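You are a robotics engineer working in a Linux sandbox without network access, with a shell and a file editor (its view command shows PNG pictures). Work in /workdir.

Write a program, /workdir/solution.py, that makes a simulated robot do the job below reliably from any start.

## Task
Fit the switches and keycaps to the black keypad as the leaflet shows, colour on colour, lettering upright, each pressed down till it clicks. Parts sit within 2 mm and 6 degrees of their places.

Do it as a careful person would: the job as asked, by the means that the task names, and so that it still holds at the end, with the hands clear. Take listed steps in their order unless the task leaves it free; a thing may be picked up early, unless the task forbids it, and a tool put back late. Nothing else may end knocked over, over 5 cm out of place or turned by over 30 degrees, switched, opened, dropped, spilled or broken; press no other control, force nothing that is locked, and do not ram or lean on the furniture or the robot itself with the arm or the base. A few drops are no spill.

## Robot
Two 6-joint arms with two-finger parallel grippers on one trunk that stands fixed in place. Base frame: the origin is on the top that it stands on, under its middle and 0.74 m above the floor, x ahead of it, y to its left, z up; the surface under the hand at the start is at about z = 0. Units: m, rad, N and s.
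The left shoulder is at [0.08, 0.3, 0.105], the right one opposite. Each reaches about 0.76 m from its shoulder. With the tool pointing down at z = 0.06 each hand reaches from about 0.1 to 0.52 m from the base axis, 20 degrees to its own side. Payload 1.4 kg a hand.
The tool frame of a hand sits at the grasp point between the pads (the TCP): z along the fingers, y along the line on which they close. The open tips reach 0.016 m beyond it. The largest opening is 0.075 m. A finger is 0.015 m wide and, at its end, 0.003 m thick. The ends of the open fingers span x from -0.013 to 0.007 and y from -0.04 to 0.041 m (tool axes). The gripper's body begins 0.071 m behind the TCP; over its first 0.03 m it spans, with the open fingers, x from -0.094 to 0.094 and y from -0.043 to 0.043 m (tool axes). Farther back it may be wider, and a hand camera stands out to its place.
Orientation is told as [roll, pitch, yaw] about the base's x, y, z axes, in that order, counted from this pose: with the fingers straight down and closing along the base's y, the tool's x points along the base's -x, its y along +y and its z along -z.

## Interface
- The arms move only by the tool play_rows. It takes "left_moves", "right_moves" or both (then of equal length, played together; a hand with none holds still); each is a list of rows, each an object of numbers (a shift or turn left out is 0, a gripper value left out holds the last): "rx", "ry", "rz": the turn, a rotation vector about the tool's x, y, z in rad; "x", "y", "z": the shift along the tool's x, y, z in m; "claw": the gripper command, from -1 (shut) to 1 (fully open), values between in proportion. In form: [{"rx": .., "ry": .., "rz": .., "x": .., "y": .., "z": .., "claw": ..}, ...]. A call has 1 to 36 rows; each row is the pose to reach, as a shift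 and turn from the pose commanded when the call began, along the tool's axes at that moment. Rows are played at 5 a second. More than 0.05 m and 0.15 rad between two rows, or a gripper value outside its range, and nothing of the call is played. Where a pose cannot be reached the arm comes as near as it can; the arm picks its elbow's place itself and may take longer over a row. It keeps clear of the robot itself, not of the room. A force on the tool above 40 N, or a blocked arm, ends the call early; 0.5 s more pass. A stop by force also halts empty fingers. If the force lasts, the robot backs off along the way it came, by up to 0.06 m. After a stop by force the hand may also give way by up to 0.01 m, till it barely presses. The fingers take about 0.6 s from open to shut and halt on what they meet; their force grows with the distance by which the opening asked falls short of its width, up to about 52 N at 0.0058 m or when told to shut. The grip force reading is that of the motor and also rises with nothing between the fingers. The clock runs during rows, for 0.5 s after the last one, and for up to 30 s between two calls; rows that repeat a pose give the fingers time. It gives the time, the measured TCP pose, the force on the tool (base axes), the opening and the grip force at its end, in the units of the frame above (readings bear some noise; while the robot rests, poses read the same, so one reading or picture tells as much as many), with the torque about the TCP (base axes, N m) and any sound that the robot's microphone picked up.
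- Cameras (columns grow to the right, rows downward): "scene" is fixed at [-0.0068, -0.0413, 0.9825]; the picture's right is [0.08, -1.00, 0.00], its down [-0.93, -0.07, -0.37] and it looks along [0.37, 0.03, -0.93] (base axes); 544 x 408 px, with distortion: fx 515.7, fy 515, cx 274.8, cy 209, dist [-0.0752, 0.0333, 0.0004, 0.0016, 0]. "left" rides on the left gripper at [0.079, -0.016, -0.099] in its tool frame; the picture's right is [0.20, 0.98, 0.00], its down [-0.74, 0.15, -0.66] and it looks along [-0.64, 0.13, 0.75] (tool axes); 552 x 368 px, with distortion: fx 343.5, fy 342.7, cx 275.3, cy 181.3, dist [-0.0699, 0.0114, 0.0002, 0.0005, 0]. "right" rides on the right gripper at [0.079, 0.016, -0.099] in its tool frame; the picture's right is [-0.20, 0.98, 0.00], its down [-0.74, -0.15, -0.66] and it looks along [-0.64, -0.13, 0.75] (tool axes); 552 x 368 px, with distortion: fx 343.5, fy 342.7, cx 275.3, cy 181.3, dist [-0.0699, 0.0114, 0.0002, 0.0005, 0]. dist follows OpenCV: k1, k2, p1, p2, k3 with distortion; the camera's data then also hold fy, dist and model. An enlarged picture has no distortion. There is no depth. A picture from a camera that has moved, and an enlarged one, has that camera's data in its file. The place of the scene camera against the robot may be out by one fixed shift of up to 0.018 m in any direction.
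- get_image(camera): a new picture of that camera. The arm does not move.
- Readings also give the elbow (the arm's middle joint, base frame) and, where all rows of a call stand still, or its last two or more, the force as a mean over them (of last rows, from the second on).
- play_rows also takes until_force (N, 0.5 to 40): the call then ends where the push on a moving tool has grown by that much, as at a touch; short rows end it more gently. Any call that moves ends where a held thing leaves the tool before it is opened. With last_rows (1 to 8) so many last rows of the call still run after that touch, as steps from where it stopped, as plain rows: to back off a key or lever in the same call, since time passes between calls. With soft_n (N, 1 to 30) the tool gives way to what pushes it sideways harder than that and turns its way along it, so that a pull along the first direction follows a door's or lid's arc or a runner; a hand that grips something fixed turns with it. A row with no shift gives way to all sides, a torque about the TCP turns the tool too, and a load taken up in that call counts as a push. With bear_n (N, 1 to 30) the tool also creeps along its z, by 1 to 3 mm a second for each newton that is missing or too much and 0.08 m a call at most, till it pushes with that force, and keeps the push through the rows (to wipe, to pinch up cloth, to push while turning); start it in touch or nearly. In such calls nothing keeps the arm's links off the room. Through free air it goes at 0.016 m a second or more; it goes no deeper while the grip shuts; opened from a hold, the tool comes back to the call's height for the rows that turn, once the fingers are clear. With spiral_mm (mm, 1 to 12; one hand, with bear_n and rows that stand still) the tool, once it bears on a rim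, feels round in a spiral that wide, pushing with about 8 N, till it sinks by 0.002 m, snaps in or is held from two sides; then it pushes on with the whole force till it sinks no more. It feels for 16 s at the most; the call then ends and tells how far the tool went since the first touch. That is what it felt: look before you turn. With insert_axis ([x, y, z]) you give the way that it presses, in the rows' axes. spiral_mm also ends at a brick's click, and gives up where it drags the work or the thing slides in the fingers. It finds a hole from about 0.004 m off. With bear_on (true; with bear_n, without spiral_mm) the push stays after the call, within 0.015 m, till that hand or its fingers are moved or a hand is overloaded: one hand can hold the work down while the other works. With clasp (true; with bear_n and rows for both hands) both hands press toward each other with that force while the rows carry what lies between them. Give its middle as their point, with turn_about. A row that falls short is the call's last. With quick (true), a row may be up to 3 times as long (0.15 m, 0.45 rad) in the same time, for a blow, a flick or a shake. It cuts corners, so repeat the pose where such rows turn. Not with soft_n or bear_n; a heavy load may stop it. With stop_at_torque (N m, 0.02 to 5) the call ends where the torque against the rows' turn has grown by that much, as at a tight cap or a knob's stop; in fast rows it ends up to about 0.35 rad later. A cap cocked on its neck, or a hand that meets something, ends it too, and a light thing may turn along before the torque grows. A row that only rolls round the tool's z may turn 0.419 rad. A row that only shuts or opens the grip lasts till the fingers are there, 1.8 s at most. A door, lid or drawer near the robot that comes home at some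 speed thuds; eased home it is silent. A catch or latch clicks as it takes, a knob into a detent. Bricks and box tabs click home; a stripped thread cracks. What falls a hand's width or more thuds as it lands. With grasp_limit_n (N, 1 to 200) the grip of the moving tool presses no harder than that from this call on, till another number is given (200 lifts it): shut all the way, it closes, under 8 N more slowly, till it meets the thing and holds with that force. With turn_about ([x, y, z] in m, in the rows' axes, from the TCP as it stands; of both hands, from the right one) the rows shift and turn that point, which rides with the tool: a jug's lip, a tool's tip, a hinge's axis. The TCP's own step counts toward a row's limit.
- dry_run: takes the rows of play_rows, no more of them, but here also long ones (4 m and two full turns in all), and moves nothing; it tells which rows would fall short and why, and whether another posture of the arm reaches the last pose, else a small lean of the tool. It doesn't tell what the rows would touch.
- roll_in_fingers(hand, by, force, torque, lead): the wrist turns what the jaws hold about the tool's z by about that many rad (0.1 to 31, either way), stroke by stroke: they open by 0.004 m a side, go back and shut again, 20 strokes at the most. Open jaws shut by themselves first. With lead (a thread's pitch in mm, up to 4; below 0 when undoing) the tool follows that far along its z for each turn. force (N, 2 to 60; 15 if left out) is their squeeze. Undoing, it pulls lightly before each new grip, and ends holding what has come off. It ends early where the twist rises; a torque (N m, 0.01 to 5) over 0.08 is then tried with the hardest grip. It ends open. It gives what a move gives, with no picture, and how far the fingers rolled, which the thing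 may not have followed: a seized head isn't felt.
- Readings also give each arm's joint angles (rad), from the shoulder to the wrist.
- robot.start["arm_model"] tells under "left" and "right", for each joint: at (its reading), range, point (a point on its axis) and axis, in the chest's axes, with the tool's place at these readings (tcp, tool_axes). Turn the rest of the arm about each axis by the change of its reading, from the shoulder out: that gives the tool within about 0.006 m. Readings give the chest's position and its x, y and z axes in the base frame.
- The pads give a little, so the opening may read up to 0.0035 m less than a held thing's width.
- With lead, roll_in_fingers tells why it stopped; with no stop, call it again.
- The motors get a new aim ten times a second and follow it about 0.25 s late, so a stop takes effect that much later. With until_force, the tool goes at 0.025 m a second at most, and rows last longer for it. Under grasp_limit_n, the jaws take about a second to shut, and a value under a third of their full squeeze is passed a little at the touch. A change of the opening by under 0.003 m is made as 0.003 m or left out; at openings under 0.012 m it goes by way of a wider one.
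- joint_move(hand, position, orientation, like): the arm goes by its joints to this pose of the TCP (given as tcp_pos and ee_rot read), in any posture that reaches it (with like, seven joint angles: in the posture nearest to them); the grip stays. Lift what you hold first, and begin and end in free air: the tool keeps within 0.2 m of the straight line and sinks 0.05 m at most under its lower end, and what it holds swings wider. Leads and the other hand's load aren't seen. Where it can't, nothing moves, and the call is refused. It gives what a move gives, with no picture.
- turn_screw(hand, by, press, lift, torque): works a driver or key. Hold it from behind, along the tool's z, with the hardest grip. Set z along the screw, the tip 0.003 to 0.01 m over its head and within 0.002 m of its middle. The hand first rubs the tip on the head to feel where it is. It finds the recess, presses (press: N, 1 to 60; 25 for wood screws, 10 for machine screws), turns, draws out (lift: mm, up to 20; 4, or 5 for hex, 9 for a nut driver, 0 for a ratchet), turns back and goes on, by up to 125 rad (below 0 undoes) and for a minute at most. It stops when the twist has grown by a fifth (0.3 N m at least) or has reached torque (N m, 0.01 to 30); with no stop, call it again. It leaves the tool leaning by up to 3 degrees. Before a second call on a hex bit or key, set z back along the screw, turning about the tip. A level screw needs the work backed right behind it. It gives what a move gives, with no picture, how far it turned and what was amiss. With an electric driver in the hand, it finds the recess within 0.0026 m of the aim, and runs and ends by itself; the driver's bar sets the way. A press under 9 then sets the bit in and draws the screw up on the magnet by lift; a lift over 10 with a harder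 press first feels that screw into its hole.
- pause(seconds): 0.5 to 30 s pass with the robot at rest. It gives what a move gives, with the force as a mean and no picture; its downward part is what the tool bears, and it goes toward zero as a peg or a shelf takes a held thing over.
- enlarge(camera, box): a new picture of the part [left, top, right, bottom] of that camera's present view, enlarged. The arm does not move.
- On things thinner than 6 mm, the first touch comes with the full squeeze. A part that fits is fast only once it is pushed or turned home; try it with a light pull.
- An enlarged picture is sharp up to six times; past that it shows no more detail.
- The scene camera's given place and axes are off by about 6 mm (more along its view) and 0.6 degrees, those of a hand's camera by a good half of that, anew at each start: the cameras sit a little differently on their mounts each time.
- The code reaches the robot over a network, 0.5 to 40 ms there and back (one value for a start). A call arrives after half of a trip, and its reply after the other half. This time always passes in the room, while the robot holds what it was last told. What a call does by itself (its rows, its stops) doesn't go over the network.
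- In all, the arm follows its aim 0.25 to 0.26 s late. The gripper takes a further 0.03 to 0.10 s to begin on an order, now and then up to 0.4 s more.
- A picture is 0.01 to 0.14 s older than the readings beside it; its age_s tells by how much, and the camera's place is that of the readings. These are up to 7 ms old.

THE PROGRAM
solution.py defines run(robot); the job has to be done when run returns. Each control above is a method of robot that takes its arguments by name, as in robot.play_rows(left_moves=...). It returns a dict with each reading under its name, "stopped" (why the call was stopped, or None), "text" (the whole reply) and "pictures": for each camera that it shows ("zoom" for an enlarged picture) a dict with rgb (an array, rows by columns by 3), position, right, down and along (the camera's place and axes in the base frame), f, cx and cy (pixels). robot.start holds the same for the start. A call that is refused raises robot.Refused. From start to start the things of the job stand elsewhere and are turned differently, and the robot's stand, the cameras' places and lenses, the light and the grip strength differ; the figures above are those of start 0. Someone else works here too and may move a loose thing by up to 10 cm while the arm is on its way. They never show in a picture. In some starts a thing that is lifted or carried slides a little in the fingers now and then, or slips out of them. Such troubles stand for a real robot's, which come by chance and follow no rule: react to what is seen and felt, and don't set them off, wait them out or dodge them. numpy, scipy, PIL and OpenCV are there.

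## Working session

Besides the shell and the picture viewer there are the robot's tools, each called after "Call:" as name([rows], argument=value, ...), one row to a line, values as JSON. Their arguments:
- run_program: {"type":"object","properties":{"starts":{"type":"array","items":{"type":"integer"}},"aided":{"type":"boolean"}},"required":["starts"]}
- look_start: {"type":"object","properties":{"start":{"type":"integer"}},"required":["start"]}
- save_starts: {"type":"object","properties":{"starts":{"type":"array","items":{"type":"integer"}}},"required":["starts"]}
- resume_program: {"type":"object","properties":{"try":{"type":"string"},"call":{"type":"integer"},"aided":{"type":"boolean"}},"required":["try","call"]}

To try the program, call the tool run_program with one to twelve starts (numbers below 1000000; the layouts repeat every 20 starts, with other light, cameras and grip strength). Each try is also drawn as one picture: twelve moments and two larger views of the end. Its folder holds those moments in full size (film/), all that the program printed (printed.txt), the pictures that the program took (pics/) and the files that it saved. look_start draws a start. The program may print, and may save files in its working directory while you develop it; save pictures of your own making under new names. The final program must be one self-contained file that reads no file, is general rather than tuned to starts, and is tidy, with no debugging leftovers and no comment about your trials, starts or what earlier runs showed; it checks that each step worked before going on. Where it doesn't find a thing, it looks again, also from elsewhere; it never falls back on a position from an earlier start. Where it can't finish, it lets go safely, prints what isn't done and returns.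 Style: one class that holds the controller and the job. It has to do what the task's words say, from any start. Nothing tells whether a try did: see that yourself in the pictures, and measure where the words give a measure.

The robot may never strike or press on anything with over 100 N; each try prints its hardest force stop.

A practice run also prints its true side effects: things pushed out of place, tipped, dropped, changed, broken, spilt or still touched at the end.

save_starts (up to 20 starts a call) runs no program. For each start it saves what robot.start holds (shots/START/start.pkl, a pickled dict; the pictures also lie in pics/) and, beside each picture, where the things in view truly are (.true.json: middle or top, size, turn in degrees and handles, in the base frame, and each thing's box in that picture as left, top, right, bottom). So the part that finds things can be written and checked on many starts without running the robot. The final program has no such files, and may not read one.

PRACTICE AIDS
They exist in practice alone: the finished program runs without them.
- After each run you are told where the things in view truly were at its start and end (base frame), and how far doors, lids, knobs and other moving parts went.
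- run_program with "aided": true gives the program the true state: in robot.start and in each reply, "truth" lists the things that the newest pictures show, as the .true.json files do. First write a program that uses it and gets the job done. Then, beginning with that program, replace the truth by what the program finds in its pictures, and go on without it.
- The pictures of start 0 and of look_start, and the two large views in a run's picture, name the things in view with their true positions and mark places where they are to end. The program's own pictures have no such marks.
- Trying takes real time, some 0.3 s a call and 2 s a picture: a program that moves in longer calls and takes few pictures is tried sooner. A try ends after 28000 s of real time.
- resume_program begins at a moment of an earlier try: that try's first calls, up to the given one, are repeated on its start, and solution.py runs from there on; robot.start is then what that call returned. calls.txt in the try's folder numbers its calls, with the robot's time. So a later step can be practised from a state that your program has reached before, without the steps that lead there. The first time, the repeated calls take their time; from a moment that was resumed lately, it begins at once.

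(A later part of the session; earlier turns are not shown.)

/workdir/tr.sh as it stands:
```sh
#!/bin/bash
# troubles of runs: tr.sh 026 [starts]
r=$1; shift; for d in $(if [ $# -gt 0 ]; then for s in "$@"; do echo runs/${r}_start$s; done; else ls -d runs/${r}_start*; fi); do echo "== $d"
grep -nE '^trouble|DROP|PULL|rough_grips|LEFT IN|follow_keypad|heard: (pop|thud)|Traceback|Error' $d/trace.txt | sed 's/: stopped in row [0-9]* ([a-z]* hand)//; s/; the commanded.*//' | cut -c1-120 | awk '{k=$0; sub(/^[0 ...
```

Call:
run_program(starts=[54,55,56,57,58,59,43,44,45,46], aided=true)

```text
start 54: the program ran to its end; ended at 1726 s after 775 calls; force stops 0; side effects: none; picture: runs/036_start54/film.png
truly, at the start (base frame, m): red key switch middle [0.307, -0.184, 0.013], turned 79.0 degrees; red keycap middle [0.419, -0.27, 0.012], turned 152.0 degrees; yellow key switch middle [0.327, 0.234, 0.013], turned -152.0 degrees; yellow keycap middle [0.29, -0.244, 0.012], turned -23.0 degrees; green key switch middle [0.349, 0.006, 0.013], turned -161.0 degrees; green keycap middle [0.387, 0.003, 0.012], turned 162.0 degrees; blue key switch middle [0.382, -0.148, 0.013], turned -150.0 degrees; blue keycap middle [0.32, -0.284, 0.012], turned 101.0 degrees; orange key switch middle [0.394, 0.054, 0.013], turned 9.0 degrees; orange keycap middle [0.351, -0.371, 0.012], turned -147.0 degrees; keypad case middle [0.295, -0.08, 0.022], turned -90.0 degrees; grey job board middle [0.305, -0.08, 0.008], turned -90.0 degrees; keypad leaflet middle [0.58, -0.08, 0.133], turned -90.0 degrees
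truly, at the end (base frame, m): red keycap middle [0.295, -0.028, 0.039], turned -90.0 degrees; yellow keycap middle [0.295, -0.048, 0.039], turned -90.0 degrees; green keycap middle [0.295, -0.068, 0.039], turned -90.0 degrees; blue keycap middle [0.295, -0.088, 0.039], turned -90.0 degrees; orange key switch middle [0.295, -0.108, 0.029], turned 89.0 degrees; orange keycap middle [0.295, -0.108, 0.039], turned -91.0 degrees; keypad case middle [0.295, -0.08, 0.022], turned -90.0 degrees; grey job board middle [0.305, -0.08, 0.008], turned -90.0 degrees; keypad leaflet middle [0.58, -0.08, 0.133], turned -90.0 degrees
real 1844 cpu 310 1726s #775 not done 0

start 55: the program ran to its end; ended at 2061 s after 1090 calls; force stops 0; side effects: none; picture: runs/036_start55/film.png
truly, at the start (base frame, m): red key switch middle [0.427, -0.015, 0.013], turned 168.0 degrees; red keycap middle [0.341, -0.283, 0.012], turned -172.0 degrees; yellow keycap middle [0.415, -0.191, 0.012], turned -169.0 degrees; green key switch middle [0.353, -0.069, 0.013], turned 170.0 degrees; green keycap middle [0.374, -0.206, 0.012], turned 56.0 degrees; blue key switch middle [0.353, -0.114, 0.013], turned 10.0 degrees; blue keycap middle [0.399, -0.25, 0.012], turned 171.0 degrees; orange key switch middle [0.426, -0.155, 0.013], turned 33.0 degrees; orange keycap middle [0.284, -0.515, 0.012], turned -61.0 degrees; keypad case middle [0.295, -0.18, 0.022], turned -90.0 degrees; grey job board middle [0.305, -0.18, 0.008], turned -90.0 degrees; keypad leaflet middle [0.58, -0.18, 0.133], turned -90.0 degrees
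truly, at the end (base frame, m): red keycap middle [0.295, -0.128, 0.039], turned -90.0 degrees; yellow key switch middle [0.295, -0.148, 0.029], turned 91.0 degrees; yellow keycap middle [0.295, -0.148, 0.039], turned -90.0 degrees; green key switch middle [0.295, -0.168, 0.029], turned 90.0 degrees; green keycap middle [0.295, -0.168, 0.039], turned -90.0 degrees; blue key switch middle [0.295, -0.188, 0.029], turned 0.0 degrees; blue keycap middle [0.295, -0.188, 0.039], turned -90.0 degrees; orange key switch middle [0.295, -0.208, 0.029], turned 91.0 degrees; orange keycap middle [0.295, -0.208, 0.039], turned -84.0 degrees; keypad case middle [0.295, -0.18, 0.022], turned -90.0 degrees; grey job board middle [0.305, -0.18, 0.008], turned -90.0 degrees; keypad leaflet middle [0.58, -0.18, 0.133], turned -90.0 degrees
real 2148 cpu 212 2061s #1090 not done 0

start 56: the program ran to its end; ended at 1676 s after 805 calls; force stops 0; side effects: none; picture: runs/036_start56/film.png
truly, at the start (base frame, m): red key switch middle [0.317, 0.035, 0.013], turned 164.0 degrees; red keycap middle [0.309, -0.241, 0.012], turned -47.0 degrees; yellow key switch middle [0.314, 0.219, 0.013], turned 148.0 degrees; yellow keycap middle [0.419, -0.058, 0.012], turned -15.0 degrees; green key switch middle [0.431, -0.148, 0.013], turned 2.0 degrees; green keycap middle [0.376, -0.15, 0.012], turned 113.0 degrees; blue key switch middle [0.429, -0.176, 0.013], turned 99.0 degrees; blue keycap middle [0.393, -0.21, 0.012], turned -174.0 degrees; orange key switch middle [0.421, 0.144, 0.013], turned 53.0 degrees; orange keycap middle [0.375, -0.322, 0.012], turned 38.0 degrees; keypad case middle [0.295, -0.08, 0.022], turned -90.0 degrees; grey job board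 middle [0.305, -0.08, 0.008], turned -90.0 degrees; keypad leaflet middle [0.58, -0.08, 0.133], turned -90.0 degrees
truly, at the end (base frame, m): red keycap middle [0.295, -0.026, 0.039], turned -91.0 degrees; yellow keycap middle [0.295, -0.046, 0.039], turned -91.0 degrees; green keycap middle [0.295, -0.066, 0.039], turned -90.0 degrees; blue keycap middle [0.295, -0.086, 0.039], turned -91.0 degrees; orange key switch middle [0.295, -0.106, 0.029], turned 90.0 degrees; orange keycap middle [0.295, -0.106, 0.039], turned -90.0 degrees; keypad case middle [0.295, -0.078, 0.022], turned -90.0 degrees; grey job board middle [0.305, -0.08, 0.008], turned -90.0 degrees; keypad leaflet middle [0.58, -0.08, 0.133], turned -90.0 degrees
real 1841 cpu 270 1676s #805 not done 0

start 57: the program ran to its end; ended at 1659 s after 844 calls; force stops 0; side effects: none; picture: runs/036_start57/film.png
truly, at the start (base frame, m): red key switch middle [0.408, -0.164, 0.013], turned 12.0 degrees; red keycap middle [0.324, -0.21, 0.012], turned 40.0 degrees; yellow key switch middle [0.419, 0.175, 0.013], turned 67.0 degrees; yellow keycap middle [0.436, -0.093, 0.012], turned 61.0 degrees; green key switch middle [0.318, 0.056, 0.013], turned 138.0 degrees; green keycap middle [0.465, -0.051, 0.012], turned -96.0 degrees; blue key switch middle [0.459, 0.047, 0.013], turned -108.0 degrees; blue keycap middle [0.435, -0.28, 0.012], turned 78.0 degrees; orange key switch middle [0.476, 0.114, 0.013], turned -54.0 degrees; orange keycap middle [0.409, -0.379, 0.012], turned 95.0 degrees; keypad case middle [0.345, -0.08, 0.022], turned -90.0 degrees; grey job board middle [0.355, -0.08, 0.008], turned -90.0 degrees; keypad leaflet middle [0.63, -0.08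, 0.133], turned -90.0 degrees
truly, at the end (base frame, m): red keycap middle [0.344, -0.027, 0.039], turned -89.0 degrees; yellow key switch middle [0.345, -0.047, 0.029], turned 90.0 degrees; yellow keycap middle [0.345, -0.047, 0.039], turned -90.0 degrees; green keycap middle [0.345, -0.067, 0.039], turned -90.0 degrees; blue keycap middle [0.345, -0.087, 0.039], turned -90.0 degrees; orange key switch middle [0.345, -0.107, 0.029], turned 90.0 degrees; orange keycap middle [0.345, -0.107, 0.039], turned -90.0 degrees; keypad case middle [0.345, -0.079, 0.022], turned -90.0 degrees; grey job board middle [0.355, -0.08, 0.008], turned -90.0 degrees
real 1779 cpu 164 1659s #844 not done 0

start 58: the program ran to its end; ended at 1539 s after 758 calls; force stops 0; side effects: none; picture: runs/036_start58/film.png
truly, at the start (base frame, m): red key switch middle [0.373, 0.028, 0.013], turned -122.0 degrees; red keycap middle [0.329, -0.133, 0.012], turned 31.0 degrees; yellow key switch middle [0.356, 0.317, 0.013], turned 23.0 degrees; yellow keycap middle [0.404, -0.105, 0.012], turned -15.0 degrees; green key switch middle [0.265, 0.09, 0.013], turned 154.0 degrees; green keycap middle [0.414, -0.049, 0.012], turned 159.0 degrees; blue key switch middle [0.359, -0.084, 0.013], turned 68.0 degrees; blue keycap middle [0.428, 0.072, 0.012], turned 65.0 degrees; orange key switch middle [0.299, 0.164, 0.013], turned 165.0 degrees; orange keycap middle [0.415, -0.264, 0.012], turned 105.0 degrees; keypad case middle [0.295, -0.03, 0.022], turned -90.0 degrees; grey job board middle [0.305, -0.03, 0.008], turned -90.0 degrees; keypad leaflet middle [0.58, -0.03, 0.133], turned -90.0 degrees
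truly, at the end (base frame, m): red keycap middle [0.295, 0.022, 0.039], turned -90.0 degrees; yellow key switch middle [0.295, 0.002, 0.029], turned 90.0 degrees; yellow keycap middle [0.295, 0.002, 0.039], turned -90.0 degrees; green keycap middle [0.295, -0.018, 0.039], turned -90.0 degrees; blue keycap middle [0.295, -0.038, 0.039], turned -90.0 degrees; orange key switch middle [0.295, -0.058, 0.029], turned 90.0 degrees; orange keycap middle [0.295, -0.058, 0.039], turned -90.0 degrees; keypad case middle [0.295, -0.03, 0.022], turned -90.0 degrees; grey job board middle [0.305, -0.03, 0.008], turned -90.0 degrees; keypad leaflet middle [0.58, -0.03, 0.133], turned -90.0 degrees
real 1748 cpu 177 1539s #758 not done 0

start 59: the program ran to its end; ended at 1334 s after 659 calls; force stops 0; side effects: none; picture: runs/036_start59/film.png
truly, at the start (base frame, m): red key switch middle [0.468, 0.109, 0.013], turned 54.0 degrees; red keycap middle [0.403, -0.111, 0.012], turned 98.0 degrees; yellow key switch middle [0.395, 0.24, 0.013], turned -63.0 degrees; yellow keycap middle [0.479, -0.244, 0.012], turned -16.0 degrees; green key switch middle [0.451, 0.05, 0.013], turned 153.0 degrees; green keycap middle [0.339, -0.265, 0.012], turned -107.0 degrees; blue key switch middle [0.44, -0.177, 0.013], turned -171.0 degrees; blue keycap middle [0.344, -0.197, 0.012], turned -73.0 degrees; orange key switch middle [0.419, -0.046, 0.013], turned -103.0 degrees; orange keycap middle [0.402, -0.368, 0.012], turned 94.0 degrees; keypad case middle [0.345, -0.08, 0.022], turned -90.0 degrees; grey job board middle [0.355, -0.08, 0.008], turned -90.0 degrees; keypad leaflet middle [0.63, -0.08, 0.133], turned -90.0 degrees
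truly, at the end (base frame, m): red key switch middle [0.345, -0.028, 0.029], turned 90.0 degrees; red keycap middle [0.345, -0.028, 0.039], turned -90.0 degrees; yellow key switch middle [0.345, -0.048, 0.029], turned 91.0 degrees; yellow keycap middle [0.345, -0.048, 0.039], turned -90.0 degrees; green keycap middle [0.345, -0.068, 0.039], turned -91.0 degrees; blue keycap middle [0.345, -0.088, 0.039], turned -90.0 degrees; orange key switch middle [0.345, -0.108, 0.029], turned 91.0 degrees; orange keycap middle [0.345, -0.108, 0.039], turned -90.0 degrees; keypad case middle [0.345, -0.08, 0.022], turned -90.0 degrees; grey job board middle [0.355, -0.08, 0.008], turned -90.0 degrees
real 1454 cpu 166 1334s #659 not done 0

start 43: the program ran to its end; ended at 2381 s after 1177 calls; force stops 0; side effects: none; picture: runs/036_start43/film.png
truly, at the start (base frame, m): red key switch middle [0.354, -0.167, 0.013], turned -43.0 degrees; red keycap middle [0.385, -0.334, 0.012], turned 41.0 degrees; yellow key switch middle [0.303, 0.167, 0.013], turned -30.0 degrees; yellow keycap middle [0.363, -0.069, 0.012], turned 12.0 degrees; green key switch middle [0.39, -0.235, 0.013], turned -152.0 degrees; green keycap middle [0.399, -0.091, 0.012], turned -144.0 degrees; blue key switch middle [0.297, -0.243, 0.013], turned 92.0 degrees; blue keycap middle [0.414, -0.29, 0.012], turned -67.0 degrees; orange key switch middle [0.31, -0.017, 0.013], turned -39.0 degrees; orange keycap middle [0.422, -0.359, 0.012], turned -11.0 degrees; keypad case middle [0.295, -0.13, 0.022], turned -90.0 degrees; grey job board middle [0.305, -0.13, 0.008], turned -90.0 degrees; keypad leaflet middle [0.58, -0.13, 0.133], turned -90.0 degrees
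truly, at the end (base frame, m): red keycap middle [0.295, -0.078, 0.039], turned -90.0 degrees; yellow keycap middle [0.295, -0.098, 0.039], turned -90.0 degrees; green keycap middle [0.295, -0.118, 0.039], turned -90.0 degrees; blue key switch middle [0.295, -0.138, 0.029], turned -91.0 degrees; blue keycap middle [0.196, -0.42, 0.012], turned -59.0 degrees; orange key switch middle [0.295, -0.158, 0.029], turned 90.0 degrees; orange keycap middle [0.295, -0.158, 0.039], turned -91.0 degrees; keypad case middle [0.295, -0.13, 0.022], turned -90.0 degrees; grey job board middle [0.305, -0.13, 0.008], turned -90.0 degrees; keypad leaflet middle [0.58, -0.13, 0.133], turned -90.0 degrees
real 2526 cpu 371 2381s #1177 not done 1

start 44: the program ran to its end; ended at 2552 s after 1267 calls; force stops 0; side effects: none; picture: runs/036_start44/film.png
truly, at the start (base frame, m): red key switch middle [0.388, -0.001, 0.013], turned 130.0 degrees; red keycap middle [0.364, -0.338, 0.012], turned 92.0 degrees; yellow key switch middle [0.329, 0.158, 0.013], turned -126.0 degrees; yellow keycap middle [0.426, -0.139, 0.012], turned 48.0 degrees; green key switch middle [0.385, -0.131, 0.013], turned -101.0 degrees; green keycap middle [0.314, -0.386, 0.012], turned -42.0 degrees; blue key switch middle [0.366, 0.039, 0.013], turned 15.0 degrees; blue keycap middle [0.383, -0.401, 0.012], turned 142.0 degrees; orange key switch middle [0.357, -0.086, 0.013], turned -3.0 degrees; orange keycap middle [0.374, -0.513, 0.012], turned 90.0 degrees; keypad case middle [0.295, -0.18, 0.022], turned -90.0 degrees; grey job board middle [0.305, -0.18, 0.008], turned -90.0 degrees; keypad leaflet middle [0.58, -0.17, 0.133], turned -89.0 degrees
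truly, at the end (base frame, m): red keycap middle [0.295, -0.128, 0.039], turned -91.0 degrees; yellow key switch middle [0.295, -0.148, 0.029], turned 90.0 degrees; yellow keycap middle [0.295, -0.148, 0.039], turned -90.0 degrees; green key switch middle [0.295, -0.168, 0.029], turned 90.0 degrees; green keycap middle [0.308, -0.181, 0.035], turned 121.0 degrees; blue key switch middle [0.295, -0.188, 0.029], turned 90.0 degrees; blue keycap middle [0.194, -0.42, 0.012], turned 2.0 degrees; orange key switch middle [0.295, -0.208, 0.029], turned 89.0 degrees; orange keycap middle [0.295, -0.208, 0.039], turned -91.0 degrees; keypad case middle [0.295, -0.18, 0.022], turned -90.0 degrees; grey job board middle [0.305, -0.18, 0.008], turned -90.0 degrees; keypad leaflet middle [0.58, -0.17, 0.133], turned -89.0 degrees
real 2797 cpu 461 2552s #1267 not done 2

start 45: the program ran to its end; ended at 1312 s after 675 calls; force stops 0; side effects: none; picture: runs/036_start45/film.png
truly, at the start (base frame, m): red key switch middle [0.36, -0.028, 0.013], turned -166.0 degrees; red keycap middle [0.43, -0.096, 0.012], turned -49.0 degrees; yellow key switch middle [0.358, 0.111, 0.014], turned -2.0 degrees; yellow keycap middle [0.443, -0.306, 0.012], turned -73.0 degrees; green key switch middle [0.349, 0.028, 0.013], turned 168.0 degrees; green keycap middle [0.409, -0.143, 0.012], turned 113.0 degrees; blue key switch middle [0.44, 0.064, 0.013], turned 108.0 degrees; blue keycap middle [0.371, -0.318, 0.012], turned 131.0 degrees; orange key switch middle [0.319, -0.021, 0.013], turned -172.0 degrees; orange keycap middle [0.333, -0.467, 0.012], turned 36.0 degrees; keypad case middle [0.345, -0.13, 0.022], turned -90.0 degrees; grey job board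 middle [0.355, -0.13, 0.008], turned -90.0 degrees; keypad leaflet middle [0.63, -0.127, 0.133], turned -89.0 degrees
truly, at the end (base frame, m): red keycap middle [0.344, -0.078, 0.039], turned -90.0 degrees; yellow keycap middle [0.345, -0.098, 0.039], turned -90.0 degrees; green keycap middle [0.345, -0.118, 0.039], turned -90.0 degrees; blue key switch middle [0.345, -0.138, 0.029], turned 91.0 degrees; blue keycap middle [0.345, -0.138, 0.039], turned -90.0 degrees; orange key switch middle [0.345, -0.158, 0.029], turned 90.0 degrees; orange keycap middle [0.345, -0.158, 0.039], turned -90.0 degrees; keypad case middle [0.345, -0.13, 0.022], turned -90.0 degrees; grey job board middle [0.355, -0.13, 0.008], turned -90.0 degrees; keypad leaflet middle [0.63, -0.127, 0.133], turned -89.0 degrees
real 1446 cpu 138 1312s #675 not done 0

start 46: the program did not end by itself; ended at 1295 s after 594 calls; force stops 0; side effects: none; picture: runs/036_start46/film.png
truly, at the start (base frame, m): red key switch middle [0.28, 0.168, 0.013], turned -15.0 degrees; red keycap middle [0.316, -0.129, 0.012], turned -131.0 degrees; yellow key switch middle [0.4, 0.245, 0.013], turned 89.0 degrees; yellow keycap middle [0.328, -0.237, 0.012], turned 107.0 degrees; green key switch middle [0.384, -0.139, 0.013], turned -91.0 degrees; green keycap middle [0.418, -0.114, 0.012], turned -145.0 degrees; blue key switch middle [0.395, 0.117, 0.013], turned 110.0 degrees; blue keycap middle [0.285, -0.166, 0.012], turned 16.0 degrees; orange key switch middle [0.412, 0.0, 0.013], turned 46.0 degrees; orange keycap middle [0.394, -0.306, 0.012], turned 149.0 degrees; keypad case middle [0.295, -0.03, 0.022], turned -90.0 degrees; grey job board middle [0.305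, -0.03, 0.008], turned -90.0 degrees; keypad leaflet middle [0.58, -0.03, 0.133], turned -90.0 degrees
truly, at the end (base frame, m): red key switch middle [0.295, 0.022, 0.029], turned 90.0 degrees; red keycap middle [0.243, -0.172, 0.015], turned 2.0 degrees; yellow key switch middle [0.295, 0.002, 0.029], turned 90.0 degrees; yellow keycap middle [0.328, -0.237, 0.012], turned 107.0 degrees; green key switch middle [0.295, -0.018, 0.029], turned -90.0 degrees; green keycap middle [0.418, -0.114, 0.012], turned -144.0 degrees; blue key switch middle [0.295, -0.038, 0.029], turned 90.0 degrees; blue keycap middle [0.285, -0.166, 0.012], turned 17.0 degrees; orange key switch middle [0.295, -0.058, 0.029], turned 0.0 degrees; orange keycap middle [0.394, -0.306, 0.012], turned 149.0 degrees; keypad case middle [0.295, -0.03, 0.022], turned -90.0 degrees; grey job board middle [0.305, -0.03, 0.008], turned -90.0 degrees; keypad leaflet middle [0.58, -0.03, 0.133], turned -90.0 degrees
```

```bash
cd /workdir && cp final_v8.py solution.py && ls runs/036_start46; cat runs/036_start46/printed.txt | tail; tail -12 runs/036_start46/trace.txt | cut -c1-170; tail -3 runs/036_start46/calls.txt; grep -h PULL runs/036_start*/trace.txt | cut -c1-170; free -m
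```

```text
calls.txt
film
film.png
pics
printed.txt
solution.py
trace.txt
1244s #574 note red cap [ 240.7 -195.2   18.6  179.6  -89.9] gap 0.3  score 1.00 TRUE [0.246, -0.196, 0.012] yaw 75.0 tilt 180
1244s #574 choose_grip right at [ 3.4  0.  -2.9] lean -145 side -0.0 hand tilt -35 yaw 166
1259s #579 note red cap [ 238.6 -196.1   18.5  179.7 -152. ] gap 1.5  score 1.00 TRUE [0.246, -0.196, 0.012] yaw 75.0 tilt 180
1259s #579 choose_grip right at [ 3.4 -0.  -2.9] lean -145 side -0.0 hand tilt -35 yaw 166
1269s #582 align 2 tries, left [-0.3  0.8  0.9  0.3 -0.1  0.1]
1274s #584 withdraw calls 1 kept
1274s #585 measure_held at [ 5.6 -0.  -3.5] lean -144 side -0.3 open 17.0 score 1.00 fits 3 TRUE [0.248, -0.197, 0.039] yaw 75.0 tilt 179
1274s #585 -- advance red cap
1282s #588 measure_held at [ 5.9  0.2 -4. ] lean -141 side -2.1 open 17.0 score 0.93 fits 3 TRUE [0.243, -0.174, 0.037] yaw 0.0 tilt 98
1286s #589 align 0 tries, left [ 1.6 -0.3 -0.3 -0.1 -0.2 -0.2]
1295s #594 note red cap [ 237.  -177.1   16.3   97.3   91.8] gap 1.2  score 0.99 TRUE [0.243, -0.172, 0.015] yaw 2.0 tilt 99
1295s #594 -- advance red cap
592 1291.4 s play_rows
593 1294.8 s play_rows
594 1294.8 s enlarge
PULL yellow switch open 12.9 rose 2.0 TRUE [0.344, -0.098, 0.03] yaw 90.0 tilt 0 keypad [([0.344, -0.13, 0.023], 1)]
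PULL after TRUE [0.345, -0.098, 0.029] yaw 90.0 tilt 0
PULL green switch open 12.8 rose 1.8 TRUE [0.295, -0.066, 0.03] yaw 90.0 tilt 1 keypad [([0.295, -0.078, 0.023], 1)]
PULL after TRUE [0.295, -0.066, 0.029] yaw 89.0 tilt 0
PULL red switch open 13.0 rose 2.6 TRUE [0.344, -0.028, 0.032] yaw -90.0 tilt 1 keypad [([0.345, -0.08, 0.023], 2)]
PULL after TRUE [0.344, -0.028, 0.029] yaw -90.0 tilt 0
PULL red cap open 17.3 rose 4.8 TRUE [0.343, -0.029, 0.045] yaw -90.0 tilt 2 keypad [([0.344, -0.08, 0.025], 3)]
PULL after TRUE [0.344, -0.027, 0.039] yaw -89.0 tilt 0
               total        used        free      shared  buff/cache   available
Mem:            3984         386        3154          13         698        3598
Swap:              0           0           0
```

```bash
cd /workdir && N=40 ./tr.sh 036 43 44 55 | sed 's/trouble with the //' | cut -c1-130
```

```text
== runs/036_start43
20: 237s #107 DROP red switch from [0.   0.06 0.02] TRUE [0.317, -0.133, 0.033] yaw -148.0 tilt 102
21:red switch: let go on purpose
119: 518s #237 DROP green switch from [-0.05 -0.1  -0.  ] TRUE [0.241, -0.22, 0.013] yaw 121.0 tilt 102
120:green switch: let go on purpose
252: 897s #417 DROP red cap from [ 0.09 -0.2   0.01] TRUE [0.386, -0.333, 0.012] yaw 41.0 tilt 0
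253:red cap: let go on purpose
305:1092s #505 DROP yellow cap from [ 0.07  0.06 -0.  ] TRUE [0.365, -0.071, 0.012] yaw 12.0 tilt 0
306:yellow cap: let go on purpose
379:1271s #597 DROP blue cap from [ 0.   -0.01  0.02] TRUE [0.267, -0.139, 0.032] yaw -90.0 tilt 180
380:blue cap: let go on purpose
383:1284s #606 rough_grips 8.6
386:1308s #610 rough_grips 7.9
396:1343s #625 rough_grips 6.4
399:1348s #629 rough_grips 6.3
406:blue cap: it cannot be put down as planned
413:1389s #650 rough_grips 6.4
416:1394s #654 rough_grips 6.2
426:1426s #669 rough_grips 6.5
429:1431s #673 rough_grips 6.2
439:1456s #686 rough_grips 6.6
442:1462s #690 rough_grips 6.2
452:1487s #703 rough_grips 6.7
455:1492s #707 rough_grips 6.2
465:1517s #720 rough_grips 6.4
468:1522s #724 rough_grips 6.3
478:1551s #738 rough_grips 6.6
481:1556s #742 rough_grips 6.3
491:1582s #755 rough_grips 6.5
494:1587s #759 rough_grips 6.1
504:1618s #774 rough_grips 6.3
507:1623s #778 rough_grips 6.1
517:1652s #792 rough_grips 6.8
520:1657s #796 rough_grips 6.2
530:1685s #810 rough_grips 6.5
533:1690s #814 rough_grips 6.5
543:1719s #828 rough_grips 6.4
546:1724s #832 rough_grips 6.4
556:1753s #846 rough_grips 6.5
559:1758s #850 rough_grips 6.3
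596:1842s #895 rough_grips 6.7
== runs/036_start44
63: 369s #161 DROP yellow switch from [-0.04  0.11 -0.01] TRUE [0.252, -0.069, 0.016] yaw 62.0 tilt 30
64:yellow switch: let go on purpose
264: 879s #423 DROP red cap from [0.   0.05 0.02] TRUE [0.295, -0.128, 0.04] yaw -92.0 tilt 0
265:red cap: let go on purpose
291: 973s #461 DROP yellow cap from [-0.07  0.01 -0.01] TRUE [0.223, -0.17, 0.012] yaw -145.0 tilt 0
292:yellow cap: let go on purpose
339:1079s #519 DROP green cap from [0.   0.01 0.02] TRUE [0.294, -0.18, 0.041] yaw 90.0 tilt 126
340:green cap: let go on purpose
343:1095s #528 rough_grips 104.8
344:green cap: the fingers cannot get at it
346:1113s #530 rough_grips 104.8
347:green cap: the fingers cannot get at it
349:1116s #532 rough_grips 104.8
350:green cap: the fingers cannot get at it
352:1120s #534 rough_grips 104.8
353:green cap: the fingers cannot get at it
355:1123s #536 rough_grips 104.8
356:green cap: the fingers cannot get at it
358:1126s #538 rough_grips 104.8
359:green cap: the fingers cannot get at it
361:1129s #540 rough_grips 104.8
362:green cap: the fingers cannot get at it
364:1132s #542 rough_grips 104.8
365:green cap: the fingers cannot get at it
367:1136s #544 rough_grips 104.8
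368:green cap: the fingers cannot get at it
370:1139s #546 rough_grips 104.8
371:green cap: the fingers cannot get at it
373:1142s #548 rough_grips 104.8
374:green cap: the fingers cannot get at it
376:1145s #550 rough_grips 104.8
377:green cap: the fingers cannot get at it
379:1148s #552 rough_grips 104.8
380:green cap: the fingers cannot get at it
382:1152s #554 rough_grips 104.8
383:green cap: the fingers cannot get at it
385:1156s #556 rough_grips 104.8
386:green cap: the fingers cannot get at it
388:1159s #558 rough_grips 104.8
389:green cap: the fingers cannot get at it
== runs/036_start55
139: 524s #258 DROP blue switch from [-0.07  0.01 -0.01] TRUE [0.223, -0.169, 0.013] yaw 92.0 tilt 102
140:blue switch: let go on purpose
212: 731s #360 rough_grips 7.8
215: 743s #365 rough_grips 7.4
268: 902s #438 DROP red cap from [ 0.04 -0.1   0.  ] TRUE [0.342, -0.283, 0.012] yaw -172.0 tilt 0
269:red cap: let go on purpose
305: 988s #487 rough_grips 9.5
308:1000s #492 rough_grips 9.5
322:1059s #517 DROP yellow cap from [-0.07  0.01 -0.01] TRUE [0.222, -0.173, 0.012] yaw -179.0 tilt 0
323:yellow cap: let go on purpose
331:yellow cap: the right arm was stopped: the held thing left the tool
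377:1204s #598 DROP green cap from [ 0.08 -0.03 -0.  ] TRUE [0.373, -0.206, 0.012] yaw 56.0 tilt 0
378:green cap: let go on purpose
464:1384s #700 DROP orange cap from [ 0.   -0.03  0.02] TRUE [0.295, -0.208, 0.04] yaw -91.0 tilt 0
465:orange cap: let go on purpose
```

```bash
cd /workdir && export OMP_NUM_THREADS=1 && grep -nE 'note (green|blue) cap|DROP|trouble|is home' runs/036_start44/trace.txt | sed -n '/DROP green/,$p' | sed 's/ *[0-9]*s #/ #/' | grep -v 'cannot get at' | cut -c1-150 | awk 'NR<16 || /green|trouble|home/' | head -40;  sed -n '464,520p' runs/036_start55/trace.txt | grep -vE 'align|measure_keypad' | cut -c1-150
```

```text
339: #519 DROP green cap from [0.   0.01 0.02] TRUE [0.294, -0.18, 0.041] yaw 90.0 tilt 126
340:trouble with the green cap: let go on purpose
342: #528 note green cap [ 311.2 -189.6   42.3  141.4 -151.7] gap 0.0  score 0.67 TRUE [0.308, -0.181, 0.035] yaw 121.0 tilt 142
429: #588 note blue cap [ 373.5 -414.8    7.4    0.2  139.6] gap 0.2 F score 0.98 TRUE [0.383, -0.401, 0.012] yaw 142.0 tilt 0
438: #601 note blue cap [ 183.2 -425.9    7.5    0.2    0.4] gap -0.8 F score 0.89 TRUE [0.194, -0.418, 0.012] yaw 3.0 tilt 0
442: #605 note blue cap [ 182.9 -425.6    7.4    0.2    0.5] gap -0.3 F score 0.96 TRUE [0.194, -0.418, 0.012] yaw 3.0 tilt 0
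451: #620 note blue cap [ 184.5 -427.1    7.4    0.2    0.9] gap -0.7 F score 0.94 TRUE [0.195, -0.42, 0.012] yaw 3.0 tilt 0
455: #624 note blue cap [ 183.9 -427.2    7.5    0.3    0.7] gap -0.4 F score 0.95 TRUE [0.195, -0.42, 0.012] yaw 3.0 tilt 0
459: #628 DROP blue cap from [-0.11 -0.24 -0.  ] TRUE [0.194, -0.419, 0.012] yaw 3.0 tilt 0
460:trouble with the blue cap: let go on purpose
462:trouble with the blue cap: it was not found
464: #663 note blue cap [ 184.8 -424.7    7.4    0.2    0.2] gap -0.7 F score 0.99 TRUE [0.194, -0.419, 0.012] yaw 3.0 tilt 0
467: #668 note blue cap [ 184.2 -426.6    7.5    0.3    0.1] gap -0.8 F score 0.84 TRUE [0.194, -0.419, 0.012] yaw 3.0 tilt 0
476: #682 note blue cap [ 183.6 -426.9    7.4    0.1   89.9] gap -0.6 F score 0.97 TRUE [0.195, -0.42, 0.012] yaw 92.0 tilt 0
480: #686 note blue cap [ 185.  -426.6    7.4    0.2   89.8] gap -0.2 F score 0.99 TRUE [0.195, -0.42, 0.012] yaw 92.0 tilt 0
629:trouble with the orange cap: let go on purpose
657:the orange cap is home: it clicked
1384s #700 DROP orange cap from [ 0.   -0.03  0.02] TRUE [0.295, -0.208, 0.04] yaw -91.0 tilt 0
trouble with the orange cap: let go on purpose
1384s #700 -- advance orange cap
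1400s #709 note orange cap [ 292.2 -214.8   34.8    0.1  -86.4] gap 0.0 F score 0.92 TRUE [0.295, -0.208, 0.04] yaw -84.0 tilt 0
1423s #712 note orange cap [ 290.6 -215.4   36.4    0.4  -86.1] gap 0.0 F score 0.89 TRUE [0.295, -0.208, 0.04] yaw -84.0 tilt 0
1423s #713 check_seat orange cap seated False clicked False height 1.46
   push [-0.8 -0.4  2.9 -0.3  0.6  0. ] [-1.7, -1.1, 4.6] open 0.0
  #717 play_rows None ['heard: snap']
   push [-1.6  1.1  1.2 -0.3  1.   0.2] [-2.0, -1.1, 9.8] open 0.0
1438s #720 note orange cap [ 290.4 -214.7   35.     0.4  -85.9] gap 0.0 F score 0.93 TRUE [0.295, -0.208, 0.039] yaw -84.0 tilt 0
1438s #721 check_seat orange cap seated False clicked True height 0.24
1438s #721 push_home True
1438s #721 -- advance orange cap
1441s #724 note orange cap [ 290.4 -215.    35.     0.4  -85.9] gap 0.0 F score 0.96 TRUE [0.295, -0.208, 0.039] yaw -84.0 tilt 0
1441s #725 check_seat orange cap seated False clicked True height 0.26
   push [-1.1 -0.6  1.8 -0.4  1.  -0. ] [-1.5, -0.7, 3.6] open 0.0
   push [-1.6 -0.2  1.3 -0.2  1.1 -0.2] [0.1, 0.3, 10.0] open 0.0
1463s #734 note orange cap [ 290.7 -215.1   34.6    0.3  -86.2] gap 0.0 F score 0.89 TRUE [0.295, -0.208, 0.039] yaw -84.0 tilt 0
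1463s #735 check_seat orange cap seated False clicked True height 0.20
1463s #735 push_home True
1463s #735 -- advance orange cap
1466s #738 note orange cap [ 290.7 -215.2   34.9    0.3  -85.9] gap 0.0 F score 0.95 TRUE [0.295, -0.208, 0.039] yaw -84.0 tilt 0
1466s #739 check_seat orange cap seated False clicked True height 0.19
   push [-0.5 -0.7  2.2 -0.3  0.6  0. ] [-1.7, -0.8, 3.4] open 0.0
   push [-0.9  0.7  1.4 -0.2  0.7  0.1] [-1.0, 0.2, 10.8] open 0.0
1484s #747 note orange cap [ 290.4 -214.9   34.8    0.4  -85.9] gap 0.0 F score 0.93 TRUE [0.295, -0.208, 0.039] yaw -84.0 tilt 0
1484s #748 check_seat orange cap seated False clicked True height 0.12
1484s #748 push_home True
1484s #748 -- advance orange cap
1488s #751 note orange cap [ 290.7 -215.4   34.9    0.3  -86. ] gap 0.0 F score 0.94 TRUE [0.295, -0.208, 0.039] yaw -84.0 tilt 0
1488s #752 check_seat orange cap seated False clicked True height 0.24
   push [-0.8 -0.7  2.2 -0.4  0.7  0. ] [-1.6, -0.4, 2.7] open 0.0
   push [-1.2  0.8  1.5 -0.3  0.9  0.2] [-1.6, -0.4, 11.3] open 0.0
1506s #760 note orange cap [ 290.3 -214.5   35.     0.4  -85.9] gap 0.0 F score 0.94 TRUE [0.295, -0.208, 0.039] yaw -84.0 tilt 0
1506s #761 check_seat orange cap seated False clicked True height 0.21
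1506s #761 push_home True
1506s #761 -- advance orange cap
1510s #764 note orange cap [ 290.4 -215.2   35.     0.4  -86.1] gap 0.0 F score 0.93 TRUE [0.295, -0.208, 0.039] yaw -84.0 tilt 0
1510s #765 check_seat orange cap seated False clicked True height 0.21
   push [-0.8 -0.3  2.1 -0.5  0.6  0. ] [-1.8, -0.6, 3.5] open 0.0
   push [-1.7  1.   1.4 -0.3  0.8  0.2] [-1.6, 0.0, 9.6] open 0.0
1524s #772 note orange cap [ 290.2 -214.8   34.7    0.4  -85.9] gap 0.0 F score 0.94 TRUE [0.295, -0.208, 0.039] yaw -84.0 tilt 0
```

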